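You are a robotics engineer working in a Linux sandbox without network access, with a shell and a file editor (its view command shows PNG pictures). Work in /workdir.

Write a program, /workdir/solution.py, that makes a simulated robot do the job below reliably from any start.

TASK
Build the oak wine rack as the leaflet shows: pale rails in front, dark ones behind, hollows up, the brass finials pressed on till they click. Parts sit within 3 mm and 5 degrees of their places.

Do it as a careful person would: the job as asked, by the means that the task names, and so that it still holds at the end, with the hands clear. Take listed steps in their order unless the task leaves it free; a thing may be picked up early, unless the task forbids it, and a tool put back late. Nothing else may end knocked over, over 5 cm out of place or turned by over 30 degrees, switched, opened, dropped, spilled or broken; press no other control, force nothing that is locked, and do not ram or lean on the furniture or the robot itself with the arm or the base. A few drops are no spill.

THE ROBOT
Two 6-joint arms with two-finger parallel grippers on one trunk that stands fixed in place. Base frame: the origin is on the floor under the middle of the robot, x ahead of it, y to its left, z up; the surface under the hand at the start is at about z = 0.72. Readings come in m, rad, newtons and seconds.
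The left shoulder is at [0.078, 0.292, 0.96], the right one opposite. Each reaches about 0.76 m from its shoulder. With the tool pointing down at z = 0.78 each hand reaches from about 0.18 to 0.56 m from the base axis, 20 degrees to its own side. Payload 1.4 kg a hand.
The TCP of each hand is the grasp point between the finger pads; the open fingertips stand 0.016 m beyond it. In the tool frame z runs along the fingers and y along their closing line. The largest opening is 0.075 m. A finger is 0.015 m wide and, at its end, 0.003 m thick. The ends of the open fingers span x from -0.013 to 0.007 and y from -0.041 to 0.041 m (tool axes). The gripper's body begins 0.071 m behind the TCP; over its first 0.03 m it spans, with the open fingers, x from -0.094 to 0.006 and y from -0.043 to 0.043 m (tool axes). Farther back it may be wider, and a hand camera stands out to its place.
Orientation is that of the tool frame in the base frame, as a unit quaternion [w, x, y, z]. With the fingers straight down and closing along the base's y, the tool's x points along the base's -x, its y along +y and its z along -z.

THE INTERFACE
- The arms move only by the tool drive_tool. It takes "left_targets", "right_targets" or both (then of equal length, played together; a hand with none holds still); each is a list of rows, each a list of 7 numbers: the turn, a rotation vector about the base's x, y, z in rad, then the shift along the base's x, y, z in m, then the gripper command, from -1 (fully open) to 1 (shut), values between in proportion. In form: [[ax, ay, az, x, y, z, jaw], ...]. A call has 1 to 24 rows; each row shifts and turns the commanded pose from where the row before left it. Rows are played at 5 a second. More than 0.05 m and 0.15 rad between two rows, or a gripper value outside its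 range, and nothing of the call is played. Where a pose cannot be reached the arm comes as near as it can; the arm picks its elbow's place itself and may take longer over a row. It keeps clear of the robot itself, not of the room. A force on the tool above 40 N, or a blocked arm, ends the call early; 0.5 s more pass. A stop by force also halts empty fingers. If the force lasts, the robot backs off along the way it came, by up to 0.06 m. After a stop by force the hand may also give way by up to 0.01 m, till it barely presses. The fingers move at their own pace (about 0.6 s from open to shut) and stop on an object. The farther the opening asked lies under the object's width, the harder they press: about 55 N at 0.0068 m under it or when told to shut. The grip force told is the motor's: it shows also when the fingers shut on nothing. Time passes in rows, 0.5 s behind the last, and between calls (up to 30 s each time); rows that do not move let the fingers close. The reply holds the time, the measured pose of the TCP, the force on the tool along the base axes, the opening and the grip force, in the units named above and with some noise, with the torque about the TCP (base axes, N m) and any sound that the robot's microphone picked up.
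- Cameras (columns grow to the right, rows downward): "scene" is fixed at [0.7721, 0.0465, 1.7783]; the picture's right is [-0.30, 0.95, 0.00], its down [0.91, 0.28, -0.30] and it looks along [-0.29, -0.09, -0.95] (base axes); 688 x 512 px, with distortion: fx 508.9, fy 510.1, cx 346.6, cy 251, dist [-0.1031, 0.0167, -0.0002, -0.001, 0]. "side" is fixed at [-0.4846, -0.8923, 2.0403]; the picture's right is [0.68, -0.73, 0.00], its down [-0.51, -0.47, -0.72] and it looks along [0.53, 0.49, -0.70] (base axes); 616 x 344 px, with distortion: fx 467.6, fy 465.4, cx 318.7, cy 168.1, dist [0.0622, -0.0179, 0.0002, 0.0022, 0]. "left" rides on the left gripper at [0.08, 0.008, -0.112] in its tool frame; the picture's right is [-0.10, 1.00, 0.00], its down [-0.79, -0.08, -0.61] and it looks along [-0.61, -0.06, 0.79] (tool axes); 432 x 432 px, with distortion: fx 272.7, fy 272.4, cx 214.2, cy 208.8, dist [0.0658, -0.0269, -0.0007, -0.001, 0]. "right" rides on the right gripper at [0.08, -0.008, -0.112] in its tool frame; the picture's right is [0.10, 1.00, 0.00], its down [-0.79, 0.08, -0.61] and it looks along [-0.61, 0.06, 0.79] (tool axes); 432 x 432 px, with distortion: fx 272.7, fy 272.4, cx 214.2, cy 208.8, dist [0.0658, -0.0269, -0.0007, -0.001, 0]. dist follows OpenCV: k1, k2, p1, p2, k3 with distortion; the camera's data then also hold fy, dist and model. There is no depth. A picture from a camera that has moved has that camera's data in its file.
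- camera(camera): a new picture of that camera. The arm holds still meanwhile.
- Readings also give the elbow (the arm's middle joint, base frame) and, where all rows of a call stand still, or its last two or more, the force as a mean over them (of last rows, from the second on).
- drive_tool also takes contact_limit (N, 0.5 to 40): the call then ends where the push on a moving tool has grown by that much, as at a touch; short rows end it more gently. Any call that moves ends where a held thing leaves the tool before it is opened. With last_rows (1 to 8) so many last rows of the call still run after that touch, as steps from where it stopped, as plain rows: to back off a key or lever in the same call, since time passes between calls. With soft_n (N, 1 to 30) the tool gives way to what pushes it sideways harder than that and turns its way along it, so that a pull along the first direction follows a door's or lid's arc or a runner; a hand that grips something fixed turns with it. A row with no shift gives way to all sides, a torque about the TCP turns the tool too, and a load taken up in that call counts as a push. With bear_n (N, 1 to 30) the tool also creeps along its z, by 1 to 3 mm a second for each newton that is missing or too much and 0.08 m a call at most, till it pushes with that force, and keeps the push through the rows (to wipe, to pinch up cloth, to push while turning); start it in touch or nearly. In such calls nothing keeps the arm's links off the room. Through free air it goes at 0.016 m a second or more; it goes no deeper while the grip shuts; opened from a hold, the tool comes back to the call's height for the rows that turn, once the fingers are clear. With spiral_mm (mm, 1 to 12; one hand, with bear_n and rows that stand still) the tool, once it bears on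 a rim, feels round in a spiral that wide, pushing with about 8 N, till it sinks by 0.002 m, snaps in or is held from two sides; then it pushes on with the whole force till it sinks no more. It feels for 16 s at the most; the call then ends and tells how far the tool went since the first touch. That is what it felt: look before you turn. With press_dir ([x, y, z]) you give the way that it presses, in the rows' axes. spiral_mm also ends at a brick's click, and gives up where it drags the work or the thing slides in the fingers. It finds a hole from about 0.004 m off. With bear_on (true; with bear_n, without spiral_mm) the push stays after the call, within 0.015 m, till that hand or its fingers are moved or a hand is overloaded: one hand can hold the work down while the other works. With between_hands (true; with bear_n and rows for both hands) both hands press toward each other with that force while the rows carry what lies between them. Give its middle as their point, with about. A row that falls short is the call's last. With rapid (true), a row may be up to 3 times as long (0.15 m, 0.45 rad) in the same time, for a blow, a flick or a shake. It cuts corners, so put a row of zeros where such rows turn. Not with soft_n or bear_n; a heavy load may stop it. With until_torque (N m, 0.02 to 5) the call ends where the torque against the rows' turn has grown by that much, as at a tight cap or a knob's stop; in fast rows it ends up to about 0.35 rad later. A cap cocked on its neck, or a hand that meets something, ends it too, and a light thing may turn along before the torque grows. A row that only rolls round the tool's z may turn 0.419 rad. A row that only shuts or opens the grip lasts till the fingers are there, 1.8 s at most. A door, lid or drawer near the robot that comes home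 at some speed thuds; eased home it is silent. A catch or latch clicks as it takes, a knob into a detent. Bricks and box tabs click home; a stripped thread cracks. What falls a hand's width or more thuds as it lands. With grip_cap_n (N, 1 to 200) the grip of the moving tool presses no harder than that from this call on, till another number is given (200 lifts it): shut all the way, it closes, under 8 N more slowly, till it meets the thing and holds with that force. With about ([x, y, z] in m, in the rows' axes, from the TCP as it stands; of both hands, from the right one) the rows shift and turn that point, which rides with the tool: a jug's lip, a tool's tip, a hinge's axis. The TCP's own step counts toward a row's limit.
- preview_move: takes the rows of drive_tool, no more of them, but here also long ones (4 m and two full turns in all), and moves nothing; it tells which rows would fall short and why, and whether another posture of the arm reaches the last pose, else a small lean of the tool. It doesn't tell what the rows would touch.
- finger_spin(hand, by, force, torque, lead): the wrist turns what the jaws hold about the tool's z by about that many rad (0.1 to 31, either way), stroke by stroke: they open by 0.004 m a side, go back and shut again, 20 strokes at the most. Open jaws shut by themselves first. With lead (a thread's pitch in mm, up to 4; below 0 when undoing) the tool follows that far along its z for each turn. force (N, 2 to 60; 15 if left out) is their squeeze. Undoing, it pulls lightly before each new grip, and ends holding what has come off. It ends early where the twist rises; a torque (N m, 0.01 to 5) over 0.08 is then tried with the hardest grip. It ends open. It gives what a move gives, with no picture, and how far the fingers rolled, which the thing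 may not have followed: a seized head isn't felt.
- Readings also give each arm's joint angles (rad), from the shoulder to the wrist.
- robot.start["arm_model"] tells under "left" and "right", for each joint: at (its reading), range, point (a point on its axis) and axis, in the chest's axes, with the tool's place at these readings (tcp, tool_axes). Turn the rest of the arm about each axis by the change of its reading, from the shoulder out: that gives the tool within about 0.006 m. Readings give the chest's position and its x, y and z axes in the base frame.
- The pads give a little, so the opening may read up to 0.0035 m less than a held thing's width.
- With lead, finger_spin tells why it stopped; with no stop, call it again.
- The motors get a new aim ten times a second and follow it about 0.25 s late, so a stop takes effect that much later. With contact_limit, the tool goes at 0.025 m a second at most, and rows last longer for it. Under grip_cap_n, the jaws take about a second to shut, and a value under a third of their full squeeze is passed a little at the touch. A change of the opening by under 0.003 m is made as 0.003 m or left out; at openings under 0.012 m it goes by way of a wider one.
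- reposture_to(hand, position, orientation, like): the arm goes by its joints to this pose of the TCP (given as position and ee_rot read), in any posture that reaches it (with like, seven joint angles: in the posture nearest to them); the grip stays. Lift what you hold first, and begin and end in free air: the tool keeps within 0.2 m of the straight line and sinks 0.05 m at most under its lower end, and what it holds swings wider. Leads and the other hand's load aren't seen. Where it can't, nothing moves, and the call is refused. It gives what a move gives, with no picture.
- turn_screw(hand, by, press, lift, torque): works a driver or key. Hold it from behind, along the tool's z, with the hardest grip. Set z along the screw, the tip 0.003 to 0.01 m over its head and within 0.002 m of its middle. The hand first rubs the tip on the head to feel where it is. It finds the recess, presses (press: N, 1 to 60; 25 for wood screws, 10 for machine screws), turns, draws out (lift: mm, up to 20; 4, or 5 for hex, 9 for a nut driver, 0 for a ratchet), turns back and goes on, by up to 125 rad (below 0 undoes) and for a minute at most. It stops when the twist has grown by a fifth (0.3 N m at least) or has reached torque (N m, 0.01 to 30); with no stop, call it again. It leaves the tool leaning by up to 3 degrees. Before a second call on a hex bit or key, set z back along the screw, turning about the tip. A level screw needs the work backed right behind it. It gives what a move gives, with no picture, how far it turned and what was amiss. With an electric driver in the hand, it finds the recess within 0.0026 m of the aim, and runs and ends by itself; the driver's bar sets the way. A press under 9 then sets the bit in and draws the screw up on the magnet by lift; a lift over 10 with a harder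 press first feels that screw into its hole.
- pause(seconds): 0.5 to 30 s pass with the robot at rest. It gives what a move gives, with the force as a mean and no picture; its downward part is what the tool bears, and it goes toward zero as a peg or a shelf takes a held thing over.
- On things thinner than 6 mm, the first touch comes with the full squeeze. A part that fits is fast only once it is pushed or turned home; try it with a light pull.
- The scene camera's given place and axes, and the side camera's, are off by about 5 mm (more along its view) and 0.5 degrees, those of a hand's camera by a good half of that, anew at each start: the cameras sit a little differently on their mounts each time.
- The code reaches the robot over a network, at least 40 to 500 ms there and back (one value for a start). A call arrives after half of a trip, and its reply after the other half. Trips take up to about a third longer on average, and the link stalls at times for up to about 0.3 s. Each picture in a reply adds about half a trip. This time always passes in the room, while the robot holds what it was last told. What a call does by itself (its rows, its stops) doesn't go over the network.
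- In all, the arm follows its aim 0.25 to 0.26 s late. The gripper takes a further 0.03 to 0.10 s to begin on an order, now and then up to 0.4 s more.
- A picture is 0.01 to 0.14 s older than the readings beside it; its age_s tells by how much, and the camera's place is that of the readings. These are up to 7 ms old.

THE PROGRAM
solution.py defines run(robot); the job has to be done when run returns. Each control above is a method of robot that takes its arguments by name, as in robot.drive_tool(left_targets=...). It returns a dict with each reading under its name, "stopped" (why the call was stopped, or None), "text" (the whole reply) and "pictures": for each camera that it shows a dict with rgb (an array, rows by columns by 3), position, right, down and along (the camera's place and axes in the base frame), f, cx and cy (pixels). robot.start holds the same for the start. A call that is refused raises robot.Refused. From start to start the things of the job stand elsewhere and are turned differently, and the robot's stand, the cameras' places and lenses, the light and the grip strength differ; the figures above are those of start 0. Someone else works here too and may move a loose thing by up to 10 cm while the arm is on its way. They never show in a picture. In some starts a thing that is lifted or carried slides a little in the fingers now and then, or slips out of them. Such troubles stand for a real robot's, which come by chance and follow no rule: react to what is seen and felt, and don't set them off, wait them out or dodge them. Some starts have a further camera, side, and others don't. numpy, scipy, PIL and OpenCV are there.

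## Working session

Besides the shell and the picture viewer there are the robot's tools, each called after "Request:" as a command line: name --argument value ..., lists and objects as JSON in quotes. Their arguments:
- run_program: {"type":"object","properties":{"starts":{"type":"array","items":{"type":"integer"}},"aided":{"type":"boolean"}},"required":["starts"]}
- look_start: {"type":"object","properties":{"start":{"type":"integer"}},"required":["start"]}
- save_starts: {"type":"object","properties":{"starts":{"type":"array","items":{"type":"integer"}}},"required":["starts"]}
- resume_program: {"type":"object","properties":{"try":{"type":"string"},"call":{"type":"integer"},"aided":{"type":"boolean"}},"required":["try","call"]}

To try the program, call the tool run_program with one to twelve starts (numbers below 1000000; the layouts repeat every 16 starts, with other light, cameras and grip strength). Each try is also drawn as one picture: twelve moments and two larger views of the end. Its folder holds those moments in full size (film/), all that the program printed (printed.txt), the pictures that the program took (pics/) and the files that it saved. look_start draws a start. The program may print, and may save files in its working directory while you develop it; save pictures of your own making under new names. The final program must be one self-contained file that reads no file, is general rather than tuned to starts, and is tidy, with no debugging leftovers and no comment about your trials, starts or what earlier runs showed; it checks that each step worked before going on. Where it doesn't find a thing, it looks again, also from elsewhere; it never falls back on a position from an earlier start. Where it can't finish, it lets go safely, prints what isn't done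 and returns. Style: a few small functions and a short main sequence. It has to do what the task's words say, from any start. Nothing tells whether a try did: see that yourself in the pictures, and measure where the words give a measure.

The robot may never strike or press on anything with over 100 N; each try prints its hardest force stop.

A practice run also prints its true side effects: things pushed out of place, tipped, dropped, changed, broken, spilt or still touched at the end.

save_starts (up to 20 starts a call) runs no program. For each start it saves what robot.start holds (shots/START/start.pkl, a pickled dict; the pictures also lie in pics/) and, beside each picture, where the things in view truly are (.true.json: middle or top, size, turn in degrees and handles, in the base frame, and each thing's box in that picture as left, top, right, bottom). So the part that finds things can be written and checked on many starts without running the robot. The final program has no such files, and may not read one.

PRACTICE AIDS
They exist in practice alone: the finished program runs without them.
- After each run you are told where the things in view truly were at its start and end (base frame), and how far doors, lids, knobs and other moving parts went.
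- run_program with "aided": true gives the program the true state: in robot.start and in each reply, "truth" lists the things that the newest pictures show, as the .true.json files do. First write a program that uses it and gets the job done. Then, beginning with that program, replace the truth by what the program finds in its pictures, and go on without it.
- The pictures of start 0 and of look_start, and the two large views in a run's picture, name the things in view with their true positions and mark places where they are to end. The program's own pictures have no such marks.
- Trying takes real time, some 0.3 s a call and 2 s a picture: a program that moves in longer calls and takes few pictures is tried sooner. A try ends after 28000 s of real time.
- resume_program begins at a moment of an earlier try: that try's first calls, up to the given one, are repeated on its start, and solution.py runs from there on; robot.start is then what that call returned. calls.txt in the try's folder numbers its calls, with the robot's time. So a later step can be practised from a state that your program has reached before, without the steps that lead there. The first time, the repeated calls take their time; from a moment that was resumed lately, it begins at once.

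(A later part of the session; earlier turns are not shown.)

```bash
cd /workdir && cat src/i_plan.py src/g_arm.py src/e_kit.py
```

```text
# ---------------------------------------------------------------- choosing grips

SPARES = (0.02, 0.014, 0.008)


@dataclass(eq=False)
class Grip:
    """A way to hold a part: the tool's pose in the part's frame."""
    tool: np.ndarray
    width: float
    cost: float = 0.0
    pickable: bool = True
    spare: float = SPARES[0]

    @property
    def opening(self):
        return self.width + (self.spare if self.pickable else 0.012)


def grips_about(closing, ahead, point, width, inset=0, back=0, cost=0, pickable=True):
    """Grips that close along one line, turned about it in steps; the TCP is inset towards a face, or set back."""
    grips = []
    for angle, flip in itertools.product(np.arange(0, 360, 7.5) * DEG, (1, -1)):
        z = turn(closing * angle) @ ahead
        place = np.array(point) - inset * unit(ahead * (z @ ahead)) - back * z
        axes = np.array([np.cross(flip * closing, z), flip * closing, z]).T
        grips.append(Grip(pose(place * MM, axes), width * MM, cost, pickable))
    return grips


def all_grips(kind, awkward):
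    """The usual grips and, for parts that lie awkwardly, some shallower ones."""
    if kind == "post":
        return [grip for z, back in ((8, 0), (22, 0), (15, 10), (-22, 11)) + ((27, 11), (0, 11), (-11, 11)) * awkward
                for grip in grips_about(Y, -Z, (0, 0, z), 24, back=back, cost=back / 20 + (z < 0))]
    if kind == "finial":
        return [grip for back, cost in ((9.5, 0), (12, 0.3))
                for grip in grips_about(Y, -Z, (0, 0, -1), 21, back=back, cost=cost)
                + grips_about(Z, X, (0, 0, -1), 28, back=back, cost=cost + 1)[:2]]
    if kind == "tie":
        return [grip for x in (0, 25, 60) for grip in grips_about(Y, -Z, (x, 0, 0), 24, 8, cost=x / 100)
                + (grips_about(Y, -Z, (x, 0, 0), 24, 14) + grips_about(Z, Y, (x, 0, 0), 8, 9)) * awkward]
    grips, slant = [], unit(Y + Z)
    for x in (0, 90) + (-90, 113, -113) * awkward:
        grips += grips_about(Y, -Z, (x, 0, 0), 24, 9 + 4 * awkward, cost=abs(x) / 200)
        grips += grips_about(Z, Y, (x, 0, 0), 24, 6 + 7 * awkward, cost=abs(x) / 200 + 0.1)
    for x in (-90, 0, 90):
        grips += grips_about(slant, np.cross(slant, X), (x, 0, 0), 34, 5, cost=abs(x) / 200 + 0.1, pickable=False)
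    return grips


def hand_room(grip, opening, thing, backs=(0, 0.02, 0.04)):
    hand = hand_points(round(opening / MM))
    tools = np.array([grip.tool @ pose(-back * Z) for back in backs])
    return clearance([thing], carry(tools, hand[:, :3]), np.tile(hand[:, 3], len(backs)))


@functools.lru_cache(None)
def grips_of(kind, spare):
    """The grips in which the hand itself stays clear of the part, opened so much wider than that."""
    part, grips = Thing(kind, SHAPES[kind]), all_grips(kind, spare < SPARES[0])
    return [replace(grip, spare=spare) for grip in grips if hand_room(grip, grip.opening, part) > 0.0055]


@functools.lru_cache(None)
def twins(kind):
    """The turns that leave a part as it was."""
    if kind in ("post", "finial"):
        return np.array([pose(R=turn(Z * angle * DEG)) for angle in range(0, 360, 15)])
    return np.array([pose(R=turn(axis * np.pi)) for axis in ((0 * Z, Z, X, Y) if kind == "tie" else (0 * Z, Z))])


def raised(T, height):
    return pose(Z * height) @ T


def backed(T, distance):
    return T @ pose(-Z * distance)


@dataclass
class Hold:
    """An arm with a grip on a part somewhere, and how well that suits; the tool's pose is part @ twin @ grip."""
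    arm: Arm
    grip: Grip
    twin: np.ndarray
    cost: float
    short: float = 0.0

    @property
    def tool(self):
        return self.twin @ self.grip.tool


def tightness(room, grip):
    least = np.interp(grip.spare, SPARES[::-1], (-0.002, 0.001, 0.0025))
    return np.inf if room < least else (max(0.012 - room, 0) / 0.012) ** 2


def holds(arm, kind, grips, place, rise, things, shorts=(0.0,)):
    """For each grip that allows it, the best way to have it on a part at place, to lift that and to back off."""
    if not grips:
        return []
    tools = place @ twins(kind) @ np.array([grip.tool for grip in grips])[:, None]
    stages = [tools, backed(tools, 0.02), backed(tools, 0.045), raised(tools, rise / 2), raised(tools, rise)]
    stages = np.stack(stages, 2)
    q = arm.joints_for(stages)
    costs, found = arm.effort(q), []
    for i, grip in enumerate(grips):
        best = Hold(arm, grip, None, np.inf)
        for k, short in itertools.product(np.argsort(costs[i]), shorts):
            cost = costs[i, k] + (0.3 + 12 * short) * bool(short)
            if cost < best.cost - 0.03:
                rows = arm.joints_for(np.r_[raised(stages[i, k, :3], short), stages[i, k, 3:]]) if short else q[i, k]
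                cost += tightness(arm.room(rows, grip.opening, things), grip)
                best = min(best, Hold(arm, grip, twins(kind)[k], cost, short), key=cost_of)
        found += [best] * bool(best.cost < np.inf)
    return sorted(found, key=cost_of)


@dataclass
class Meeting:
    """Where the giver brings a part, as joint angles, and how the other hand takes it there."""
    q: np.ndarray
    take: Hold
    cost: float


@functools.lru_cache(None)
def middle_poses():
    """Many tool poses in front of the robot."""
    random = np.random.default_rng(0)
    poses = np.tile(np.eye(4), (24000, 1, 1))
    poses[:, :3, :3] = Rotation.from_quat(random.normal(size=(len(poses), 4))).as_matrix()
    poses[:, :3, 3] = random.uniform([0.22, -0.25, TABLE + 0.08], [0.55, 0.25, TABLE + 0.42], (len(poses), 3))
    return poses


def hands_apart(grip, other):
    """Whether one hand can take a part by a grip while the other holds it."""
    jaws = Thing("jaws", jaw_shape(round(other.opening / MM)), other.tool, 0.02)
    return hand_room(grip, grip.opening, jaws) > 0.012


def find_meeting(rig, giver, grip, kind, offers, things):
    """The best way to pass a part from this grip to one of the other arm's holds, or None."""
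    taker, tools = rig.other(giver), middle_poses()
    tools = tools[margin(giver.joints_for(tools)) > 0.15]
    giving, places = giver.joints_for(np.stack([tools, backed(tools, 0.045)], 1)), tools @ inv(grip.tool)
    ease = giver.effort(giving) + 2 * (places[:, 2, 3] - TABLE) + 0.5 * (1 - np.abs(places[:, 2, 2]))
    ease += 8 * np.maximum(-0.18 - apply(inv(rig.base.pose), places[:, :3, 3])[:, 0], 0)
    takes = (Hold(taker, offer.grip, twin, offer.cost + offer.grip.cost)
             for offer in offers if offer.arm is taker for twin in twins(kind)[:4])
    options = []
    for take in itertools.islice((take for take in takes if hands_apart(Grip(take.tool, take.grip.width), grip)), 14):
        taking = taker.joints_for(np.stack([places @ take.tool, backed(places @ take.tool, 0.045)], 1))
        costs = take.cost + ease + taker.effort(taking)
        options += [(costs[k], k, taking[k], take) for k in np.argsort(costs)[:60] if costs[k] < np.inf]
    for cost, k, taking, take in sorted(options, key=first):
        if (clearance(things, apply(places[k], SHAPES[kind].skin), 0.02) > 0.01
                and taker.room(taking, take.grip.opening, things + giver.bulk(giving[k, 0])) > 0.015
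                and giver.room(giving[k], grip.opening, things + taker.bulk(taking[0])) > 0.015):
            return Meeting(giving[k, 0], take, cost + 1)
    return None
# ---------------------------------------------------------------- one arm


def read_pose(reply, side):
    w, x, y, z = reply[side + "_ee_rot"]
    return pose(reply[side + "_position"], Rotation.from_quat([x, y, z, w]).as_matrix())


class Arm:
    """What is known of one arm: its command, its reading, and how both differ from the truth."""

    def __init__(self, belief, start, side):
        self.belief, self.side, self.sign = belief, side, 1 if side == "left" else -1
        model = start["arm_model"][side]
        self.foot = pose(np.round(start["chest position"], 3) + np.multiply(model["point"][0], (1, 1, 0)))
        self.stand = Frame(belief, self.foot, spread(13 * MM, 0.8 * DEG))
        self.offsets = belief.slot(np.eye(6) * (2 * DEG) ** 2)
        self.sag = belief.slot(np.diag(SAG ** 2))
        self.drift = belief.slot(np.diag(DRIFT ** 2))
        self.q = self.angles(model["at"])
        self.mount = inv(self.foot @ link_poses(self.q)[6, 0]) @ View(start["pictures"][side]).pose
        self.camera = Frame(belief, self.mount, spread(3 * MM, 0.3 * DEG), self)
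        self.aim, self.command, self.slack = self.q, self.q, np.zeros(6)
        self.lags, self.held, self.grip = np.array([LAG, LAG]), None, None
        self.opening = self.asked = start[side + "_gripper_width"]
        self.shunned, self.mishaps = [], 0

    def angles(self, reading):
        """The robot's seven joint readings as the six angles used here."""
        signs = [-self.sign, 1, 1, 1, self.sign, -self.sign]
        return (np.delete(reading, 2) - np.array([0, 0, 1, 0, 1, 0]) * np.pi / 2) * signs

    def read(self, tool, q, blur):
        """Take in a reading of the tool's pose, whose turn is rounded by blur, with rough joint angles."""
        links = self.foot @ link_poses(q)[:, 0]
        weights = 1 / np.repeat([0.08 * MM, blur], 3)
        J = jacobian(links, links[6, :3, 3]) * weights[:, None]
        q = q + np.linalg.solve(J.T @ J + np.eye(6) / 0.0006 ** 2, J.T @ (gap(tool, links[6]) * weights))
        moved = np.maximum(np.abs(q - self.q) - 0.001, 0)
        keep = np.exp(-np.linalg.norm(moved) / 2)
        self.belief.fade(self.drift, keep, np.diag((1 - keep ** 2) * DRIFT ** 2 + (0.3 * np.minimum(moved, PLAY)) ** 2))
        self.slack, self.q = np.clip(self.slack - (q - self.q), -PLAY, PLAY), q

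    def error(self, q):
        """True joint angles less the read ones."""
        mean = self.belief.mean
        return mean[self.offsets] + mean[self.sag] * gravity(q) + mean[self.drift] + self.slack

    def links(self, q):
        """True poses of the links and the tool at rows of read joint angles."""
        return self.stand.pose @ link_poses(q + self.error(q))

    @property
    def pose(self):
        return self.links(self.q)[6, 0]

    def joints_for(self, tools):
        """The readings at which the tool truly has these poses."""
        q = solve_joints(inv(self.stand.pose) @ tools)
        return q - self.error(q - self.error(q))

    def jacobian(self, point):
        return jacobian(self.links(self.q)[:, 0], point)

    def lag(self, sign):
        """How far each joint's aim must lead to turn it this way."""
        return sign * np.where(sign > 0, *self.lags)

    def learn_lags(self, before):
        """Learn from a move in free air that began at these joint angles."""
        lead, moved = self.aim - self.q, self.q - before
        for lags, sign in zip(self.lags, (1, -1)):
            slid = (sign * moved > 0.004) & (sign * lead > 0)
            lags += 0.5 * np.where(slid | (sign * lead > lags), np.clip(sign * lead, 0.3 * LAG, 2.2 * LAG) - lags, 0)

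    def strained(self):
        """Whether something holds the arm back more than its friction can; joints nearly in line wander more."""
        return (np.abs(self.aim - self.q) > (2.5 * LAG + 0.02) * max(1, -2 * self.q[2], 1.4 * abs(self.q[4]))).any()

    def effort(self, q):
        """A cost for rows of joint angles near a limit, a stretched and unsteady elbow, or where a step went wrong."""
        least, stretch = margin(q).min(-1), np.maximum(-0.7 - q[..., 2].min(-1), 0)
        cost = (np.maximum(0.35 - least, 0) / 0.3) ** 2 + (stretch / 0.1) ** 2 + 0.05 * np.abs(q[..., 0, 4:]).sum(-1)
        for posture in self.shunned:
            cost += 0.6 * np.exp(-((q - posture) ** 2).sum(-1).min(-1) / 0.3 ** 2)
        return np.where(least > 0.06, cost, np.inf)

    def brace(self, q):
        """What must be added to the aim for the soft joints to bear the load."""
        if not self.held:
            return 0
        links = self.links(q)[:, 0]
        return WEIGHTS[self.held.kind] * jacobian(links, (links[6] @ self.held.local)[:3, 3])[2] / STIFFNESS

    def motion(self):
        twists = self.stand.motion()
        twists[:, self.offsets] = twists[:, self.drift] = self.jacobian(np.zeros(3))
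        twists[:, self.sag] = twists[:, self.offsets] * gravity(self.q)
        return twists

    def body(self, q=None, as_read=False):
        """The arm's links and, last, its gripper, as things."""
        q = self.q if q is None else q
        links = (self.foot @ link_poses(q) if as_read else self.links(q))[:, 0]
        shapes = [*LINK_SHAPES.items(), (6, jaw_shape(round(self.opening / MM)))]
        return [Thing("arm", shape, links[i], 0.015 if as_read else 0.02, as_read) for i, shape in shapes]

    def bulk(self, q=None):
        """The arm as an obstacle: where it truly is, and where the robot's own guard takes it to be."""
        return self.body(q) + self.body(q, True)

    def room(self, q, opening, things, load=None, spare=0.0):
        """The least room for the arm with its load at rows of joint angles, less a spare for each row."""
        hand, spare = hand_points(round(opening / MM)), np.ones((len(np.atleast_2d(q)), 1)) * spare
        loaded = np.vstack([hand, np.pad(apply(load.local, load.shape.skin), ((0, 0), (0, 1)))]) if load else hand
        true, read, least = self.links(q), self.foot @ link_poses(q), 0.02
        for links, balls, as_read in ((true, loaded, False), (read, hand, True)):
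            some = [thing for thing in things if thing.as_read == as_read]
            least = clearance(some, arm_centres(links), (ARM_BALLS[:, 4] * MM + spare).ravel(), least)
            least = clearance(some, carry(links[6], balls[:, :3]), (balls[:, 3] + spare).ravel(), least)
        folded = carry(np.linalg.solve(read[1], read[6]), loaded[:, :3])
        return clearance([UPPER_ARM], folded, (loaded[:, 3] + spare).ravel(), least)
# ---------------------------------------------------------------- the kit (mm, from the leaflet)

PEGS = [(x, y) for x in (80, -80) for y in (110, -110)]


def peg(x, y, foot, top, colour):
    return [rod((x, y, foot), (x, y, top - 2), 5, colour), rod((x, y, top - 2), (x, y, top), 3, colour)]


def base_shape():
    """The mat with the jig, the base board and its dowels; the origin is on the mat under the board's middle."""
    solids = [box((-210, 120), (-374, 374), (-18, 0), "grey"), box((-99.7, 99.7), (-124.7, 124.7), (0, 15.8), "green")]
    for s in (-1, 1):
        solids += [box((s * 101, s * 110), (-14, 14), (0, 8), "pale"),
                   box((-14, 14), (s * 126, s * 135), (0, 8), "pale")]
        for t in (-1, 1):
            solids += peg(s * 80, t * 110, 15.8, 58, "pale")
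            solids += [box((s * 101, s * 110), (t * 101, t * 135), (0, 8), "pale"),
                       box((s * 76, s * 101), (t * 126, t * 135), (0, 8), "pale"),
                       box((-183, -143), (s * 110 + t * 46, s * 110 + t * 54), (0, 9), "pale")]
    return Shape(solids)


def rail_shape(colour, half):
    radius = (half ** 2 + 12 ** 2) / 24
    cuts = [rod((s * 110, 0, -12), (s * 110, 0, 12), 5.5) for s in (-1, 1)]
    cuts += [rod((s * 48, -12, radius), (s * 48, 12, radius), radius, colour) for s in (-1, 1)]
    lips = [line(np.array([x, -12, 12]) * MM, np.array([x, 12, 12]) * MM)
            for s in (-1, 1) for x in (s * 48 - half, s * 48 + half)]
    return Shape([box((-125, 125), (-12, 12), (-12, 12), colour, cuts)], lips)


BASE = base_shape()
SHAPES = {
    "pale rail": rail_shape("pale", 16.25),
    "dark rail": rail_shape("dark", 28.6),
    "post": Shape([rod((0, 0, -34), (0, 0, 34), 12, "oak", [rod((0, 0, -34), (0, 0, -14), 5.5)]),
                   *peg(0, 0, 34, 76, "oak")]),
    "tie": Shape([box((-92, 92), (-12, 12), (-4, 4), "green", [rod((x, 0, -4), (x, 0, 4), 5.5) for x in (-80, 80)])]),
    "finial": Shape([rod((0, 0, -15), (0, 0, -4.5), 11, "brass", [rod((0, 0, -15), (0, 0, -5), 5.3)]),
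                     rod((0, 0, -4.5), (0, 0, 0.5), 6.5, "brass"), ball((0, 0, 5.5), 10.5, "brass", top=13.3)]),
}
COUNTS = {"dark rail": 3, "pale rail": 3, "post": 8, "tie": 2, "finial": 4}
WEIGHTS = {"pale rail": 0.8, "dark rail": 0.8, "post": 0.2, "tie": 0.2, "finial": 0.3}
```

```bash
cd /workdir && cat mont.py | head -20; ls runs/029_start316/pics | grep -v json | tail -95 | tr '\n' ' '; grep -n reposture runs/029_start316/calls.txt | cut -d: -f2 | cut -d' ' -f1,2 | tr '\n' ';'; ls runs/030_start318/pics
```

```text
import sys,cv2,numpy as np
# mont.py out cols scale files...
out,cols,sc=sys.argv[1],int(sys.argv[2]),float(sys.argv[3])
ims=[]
for f in sys.argv[4:]:
    im=cv2.imread(f); im=cv2.resize(im,None,fx=sc,fy=sc,interpolation=cv2.INTER_CUBIC if sc>1 else cv2.INTER_AREA)
    cv2.putText(im,f.split('/')[-1][:-4],(4,14),0,0.5,(0,0,255),1); ims.append(im)
h=max(i.shape[0] for i in ims);w=max(i.shape[1] for i in ims)
rows=(len(ims)+cols-1)//cols
o=np.zeros((rows*h,cols*w,3),np.uint8)
for k,i in enumerate(ims): o[k//cols*h:k//cols*h+i.shape[0],k%cols*w:k%cols*w+i.shape[1]]=i
cv2.imwrite(out,o)
630_scene.png 634_left.png 636_left.png 642_left.png 649_scene.png 651_left.png 653_left.png 654_scene.png 657_left.png 659_left.png 667_left.png 672_left.png 673_right.png 675_left.png 676_right.png 677_left.png 678_right.png 684_left.png 685_right.png 686_left.png 687_right.png 694_scene.png 698_left.png 699_right.png 705_scene.png 709_left.png 710_right.png 716_scene.png 724_scene.png 726_left.png 729_right.png 730_scene.png 734_left.png 736_left.png 742_left.png 746_left.png 747_right.png 749_left.png 750_right.png 754_left.png 755_right.png 758_left.png 759_right.png 763_left.png 764_right.png 765_scene.png 769_left.png 771_left.png 777_left.png 781_left.png 782_right.png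 784_left.png 785_right.png 787_left.png 788_right.png 793_left.png 794_right.png 798_left.png 799_right.png 800_scene.png 804_left.png 806_left.png 811_left.png 815_left.png 816_right.png 818_left.png 819_right.png 821_left.png 822_right.png 825_left.png 826_right.png 830_left.png 831_right.png 832_scene.png 835_right.png 841_scene.png 843_right.png 844_scene.png 848_left.png 850_left.png 855_left.png 860_left.png 861_right.png 863_left.png 864_right.png 867_left.png 868_right.png 870_left.png 871_right.png 876_left.png 877_right.png 881_left.png 882_right.png 886_left.png 887_right.png 1 0.9;2 1.8;605 1130.9;606 1131.7;607 1132.5;647 1217.0;649 1219.3;659 1252.6;660 1253.4;670 1288.7;671 1289.5;678 1342.8;679 1343.5;680 1344.3;795 1577.0;796 1577.8;222_left.json
222_left.png
223_right.json
223_right.png
224_scene.json
224_scene.png
```

```bash
cd /workdir/runs/029_start316/pics && python3 ../../../mont.py /tmp/m.png 6 0.72 636_left.png 642_left.png 651_left.png 657_left.png 659_left.png 667_left.png 672_left.png 673_right.png 675_left.png 676_right.png 684_left.png 685_right.png 686_left.png 687_right.png 698_left.png 699_right.png 709_left.png 710_right.png 726_left.png 729_right.png 734_left.png 742_left.png 835_right.png ../../030_start318/pics/222_left.png
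```

```text
(no output)
```

View /tmp/m.png

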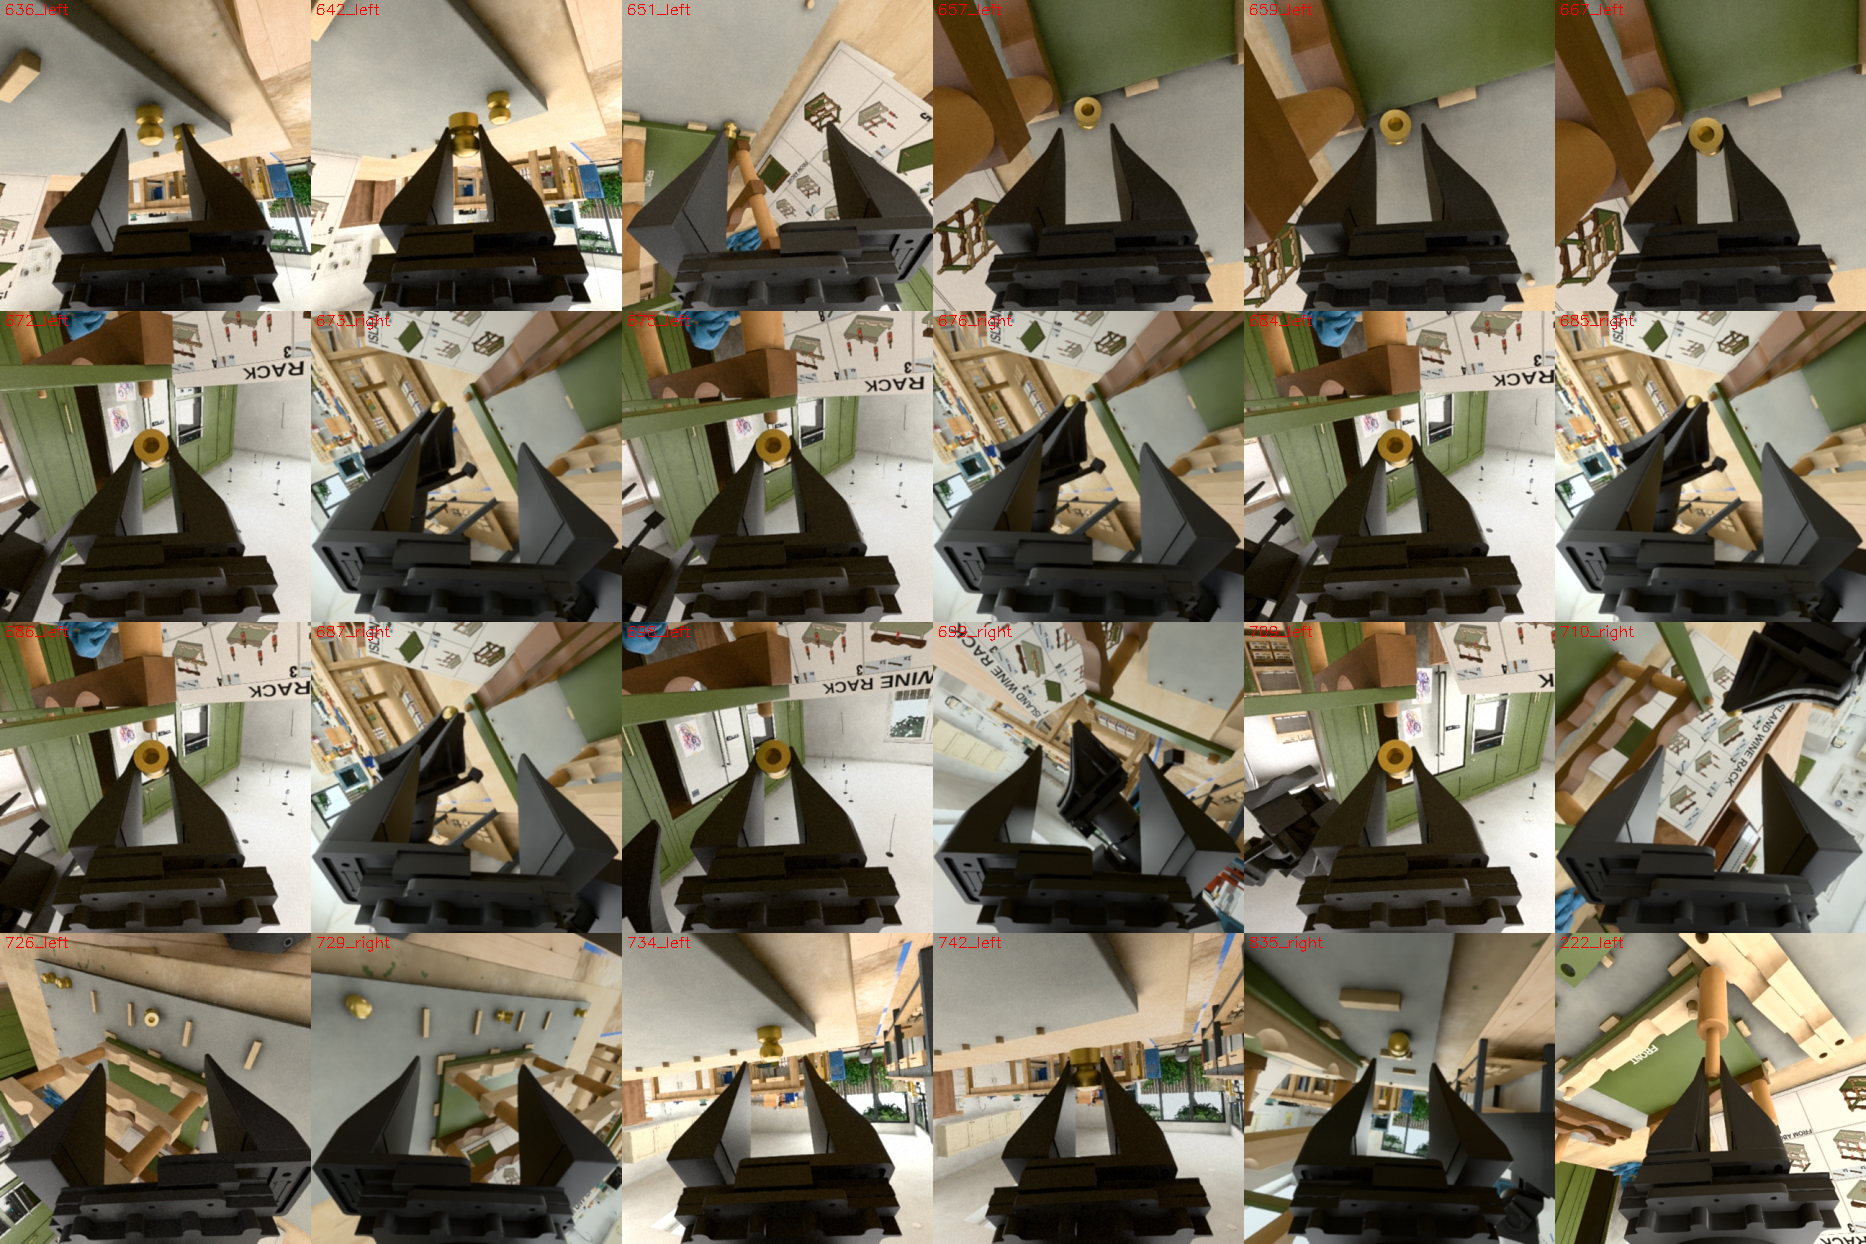

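```bash
cd /workdir && cat ed.py fuzz.py full_dev.py exp_drop.py | cut -c1-240; sed -n '/^def clearance/,/^def /p' src/b_shapes.py; sed -n '/^def jaw_shape/,$p' src/f_body.py; sed -n '/^class Frame/,/^def /p' src/d_belief.py | head -50
```

```text
def sub(p,*pairs):
    s=open(p).read()
    for a,b in pairs:
        assert s.count(a)==1,(p,a,s.count(a))
        s=s.replace(a,b)
    open(p,'w').write(s)
def between(p,a,b,new):
    s=open(p).read();i=s.index(a);j=s.index(b,i) if b else len(s);open(p,'w').write(s[:i]+new+s[j:])
# fuzz.py kind seed0 n : a stray part in a random resting pose; can the planner get it to its seat?
import dry
from dry import *
lib.search=lambda rig:None
lib.check_parts=lambda rig:rig.unchecked.clear()
def rel(rig,T): return '%s tilt%.0f yaw%.0f'%((apply(inv(rig.base.pose),T[:3,3])*1e3).round().astype(int),np.arccos(np.clip(T[2,2],-1,1))/DEG,np.arctan2(T[1,0],T[0,0])/DEG)
def case(kind,seed,tilt=None,at=None,s=None,last=None):
    R=np.random.default_rng(seed);s=int(R.integers(16)) if s is None else s
    rig,O=make(s);dry.INFO=[]
    idx=[i for i,x in enumerate(rig.seats) if kind in x.kind];i=int(R.choice(idx)) if last is None else last;seat=rig.seats[i]
    for x in rig.seats[:i]:
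        p=rig.loose(x.kind)[0];p.reset(seated_pose(rig,x),spread(0,0));x.part=p;x.done=True
    for a in rig.arms: a.q=a.aim=PARKED*[a.sign,1,1,1,a.sign,a.sign]
    for p in rig.loose(seat.kind)[1:]: rig.parts.remove(p)
    part=rig.loose(seat.kind)[0]
    tilt=R.choice(list(RESTS[seat.kind])) if tilt is None else tilt
    while True:
        xy=at if at is not None else R.uniform([-0.23,-0.45],[0.12,0.45])
        if at is None and last is not None and (np.abs(xy)<[0.11,0.14]).all(): continue
        T=rig.base.pose@pose([*xy,0],turn(Z*R.uniform(0,6.28)))@at_rest(part.shape,tilt)
        T=raised(T,floor_under(rig,part.shape,T)-rig.base.pose[2,3])
        if at is not None or clearance(rig.obstacles(but=[part]),apply(raised(T,0.003),part.shape.skin))>0.001 and T[2,3]-O[2]<0.06 and np.ptp([floor_under(rig,part.shape,pose(p-apply(T,part.shape.bounds.mean(0)))@T) for p in apply(T,part.s
    part.reset(T,spread(0,0));rig.fixtures[-1]=lib.surroundings(rig);head='%d L%d seat%d %s %s'%(seed,s,i,seat.kind,rel(rig,T));t0=time.time()
    for k in range(5):
        rig.snapped=False
        try: work_on(rig,seat)
        except (Trouble,Impasse) as t: dry.INFO.append('TROUBLE '+str(t));break
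        if seat.part: break
    info=[x for x in dry.INFO if isinstance(x,str) and x[0] in 'GP' or 'TROUBLE' in str(x)]
    print('ok  ' if seat.part else 'FAIL',head,*(info if V or not seat.part else [''.join(x[0].lower() if x=='PUTDOWN' else x[0] for x in info)]),'%.0fs'%(time.time()-t0),sep=' | ',flush=True)
    return rig,seat,part
V='-v' in sys.argv
if __name__=='__main__':
    for seed in range(int(sys.argv[2]),int(sys.argv[2])+int(sys.argv[3])): case(sys.argv[1],seed)
import sys;sys.path.insert(0,'/workdir')
from dev import *
def run(robot): guarded(robot)
import sys;sys.path.insert(0,'/workdir')
from dev import *
LIMIT[0]=25;DROP.update(p=0.45,first=[0,2,6,12][START[0]//16%4])
def run(robot): guarded(robot)
def clearance(things, points, radii=0.0, enough=0.02):
    """The least room between the things and balls of these radii round the points, up to enough."""
    least, radii = enough, np.broadcast_to(radii, len(points))
    columns, widest = np.ascontiguousarray(points.T), radii.max()
    lowest, highest = columns.min(1), columns.max(1)
    for thing in things:
        T, slack = thing.pose, widest + max(least, 0) + thing.berth
        corners = apply(T, thing.shape.bounds)
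        low, high = corners.min(0) - slack, corners.max(0) + slack
        if (low > highest).any() or (high < lowest).any():
            continue
        near = np.flatnonzero(((columns > low[:, None]) & (columns < high[:, None])).all(0))
        if len(near):
            local, shape = T[:3, :3].T @ (columns[:, near] - T[:3, 3:]), thing.shape
            overlap = (shape.lows - slack < local.max(1)).all(1) & (shape.highs + slack > local.min(1)).all(1)
            for k in np.flatnonzero(overlap):
                least = min(least, shape.solids[k].room(local.T, radii[near] + thing.berth, least))
    return least
def jaw_shape(opening):
    """The gripper at an opening in mm, in the tool's frame."""
    fingers = [convex((piece + Y * opening / 2) * [MM, s * MM, MM], "black") for piece in FINGER for s in (-1, 1)]
    return Shape(fingers + [box((-94, 6), (-43, 43), (-101, -63), "black")])


@functools.lru_cache(None)
def hand_points(opening):
    """Rows of centre and radius for balls that outline the gripper and its camera."""
    jaws = jaw_shape(opening)
    points = np.vstack([jaws.skin[jaws.skin[:, 2] > -0.1], *[solid.corners for solid in jaws.solids]])
    return np.vstack([np.c_[points, np.zeros(len(points))], BALLS[BALLS[:, 0] == 6, 1:] * MM])


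LINK_SHAPES = {i: Shape([ball(row[1:4], row[4], "black") for row in BALLS if row[0] == i]) for i in (1, 2, 3, 4, 6)}
UPPER_ARM = Thing("arm", LINK_SHAPES[1], berth=0.02)
ARM_BALLS = BALLS[(BALLS[:, 0] < 6) & ((BALLS[:, 0] > 1) | (BALLS[:, 3] > 100))]
LAG = np.array([4.5, 18, 11, 9, 9, 5]) * 1e-3
JERK = np.array([1.2, 3, 3, 2.5, 2, 2]) * 1e-3
STIFFNESS = np.array([80, 80, 80, 10, 10, 10])
DRIFT = np.array([2, 2, 2, 3, 3, 3]) * 1e-3
SAG = np.array([0, 1, 1, 1, 0.5, 0]) * DEG
STAND = Shape([box((-100, 158), (-450, 450), (-140, -70), "black"), rod((-45, 0, -900), (-45, 0, 650), 50, "black"),
               ball((0, 0, 560), 100, "black"), *[rod((60, y, -70), (60, y, 10), 50, "black") for y in (-300, 300)]])


def arm_centres(links):
    """The centres of the balls that outline the arm, for each row of link poses, in one list."""
    centres = np.c_[ARM_BALLS[:, 1:4] * MM, np.ones(len(ARM_BALLS))]
    return np.einsum("bnij,bj->nbi", links[ARM_BALLS[:, 0]], centres).reshape(-1, 4)[:, :3]
class Frame:
    """A thing or camera with an uncertain pose, at rest or riding on a carrier."""

    def __init__(self, belief, guess, cov, carrier=None, kind=None, shape=None):
        self.belief, self.kind, self.shape, self.slot = belief, kind, shape, belief.slot(cov)
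        self.guess, self.carrier = guess, carrier

    def reset(self, guess, cov, carrier=None):
        self.belief.fade(self.slot, 0, cov)
        self.guess, self.carrier = guess, carrier

    def loosen(self, cov):
        self.belief.fade(self.slot, 1, cov)

    @property
    def local(self):
        return nudge(self.guess, self.belief.mean[self.slot])

    @property
    def pose(self):
        return self.carrier.pose @ self.local if self.carrier else self.local

    def motion(self):
        """The frame's twist about the origin for a change of each number in the belief."""
        twists = self.carrier.motion() if self.carrier else np.zeros((6, len(self.belief.mean)))
        R = self.carrier.pose[:3, :3] if self.carrier else np.eye(3)
        twists[:, self.slot] = np.block([[R, np.cross(self.pose[:3, 3], R.T).T], [0 * R, R]])
        return twists


def fit(belief, views, trace, reaches, start=0.0):
```

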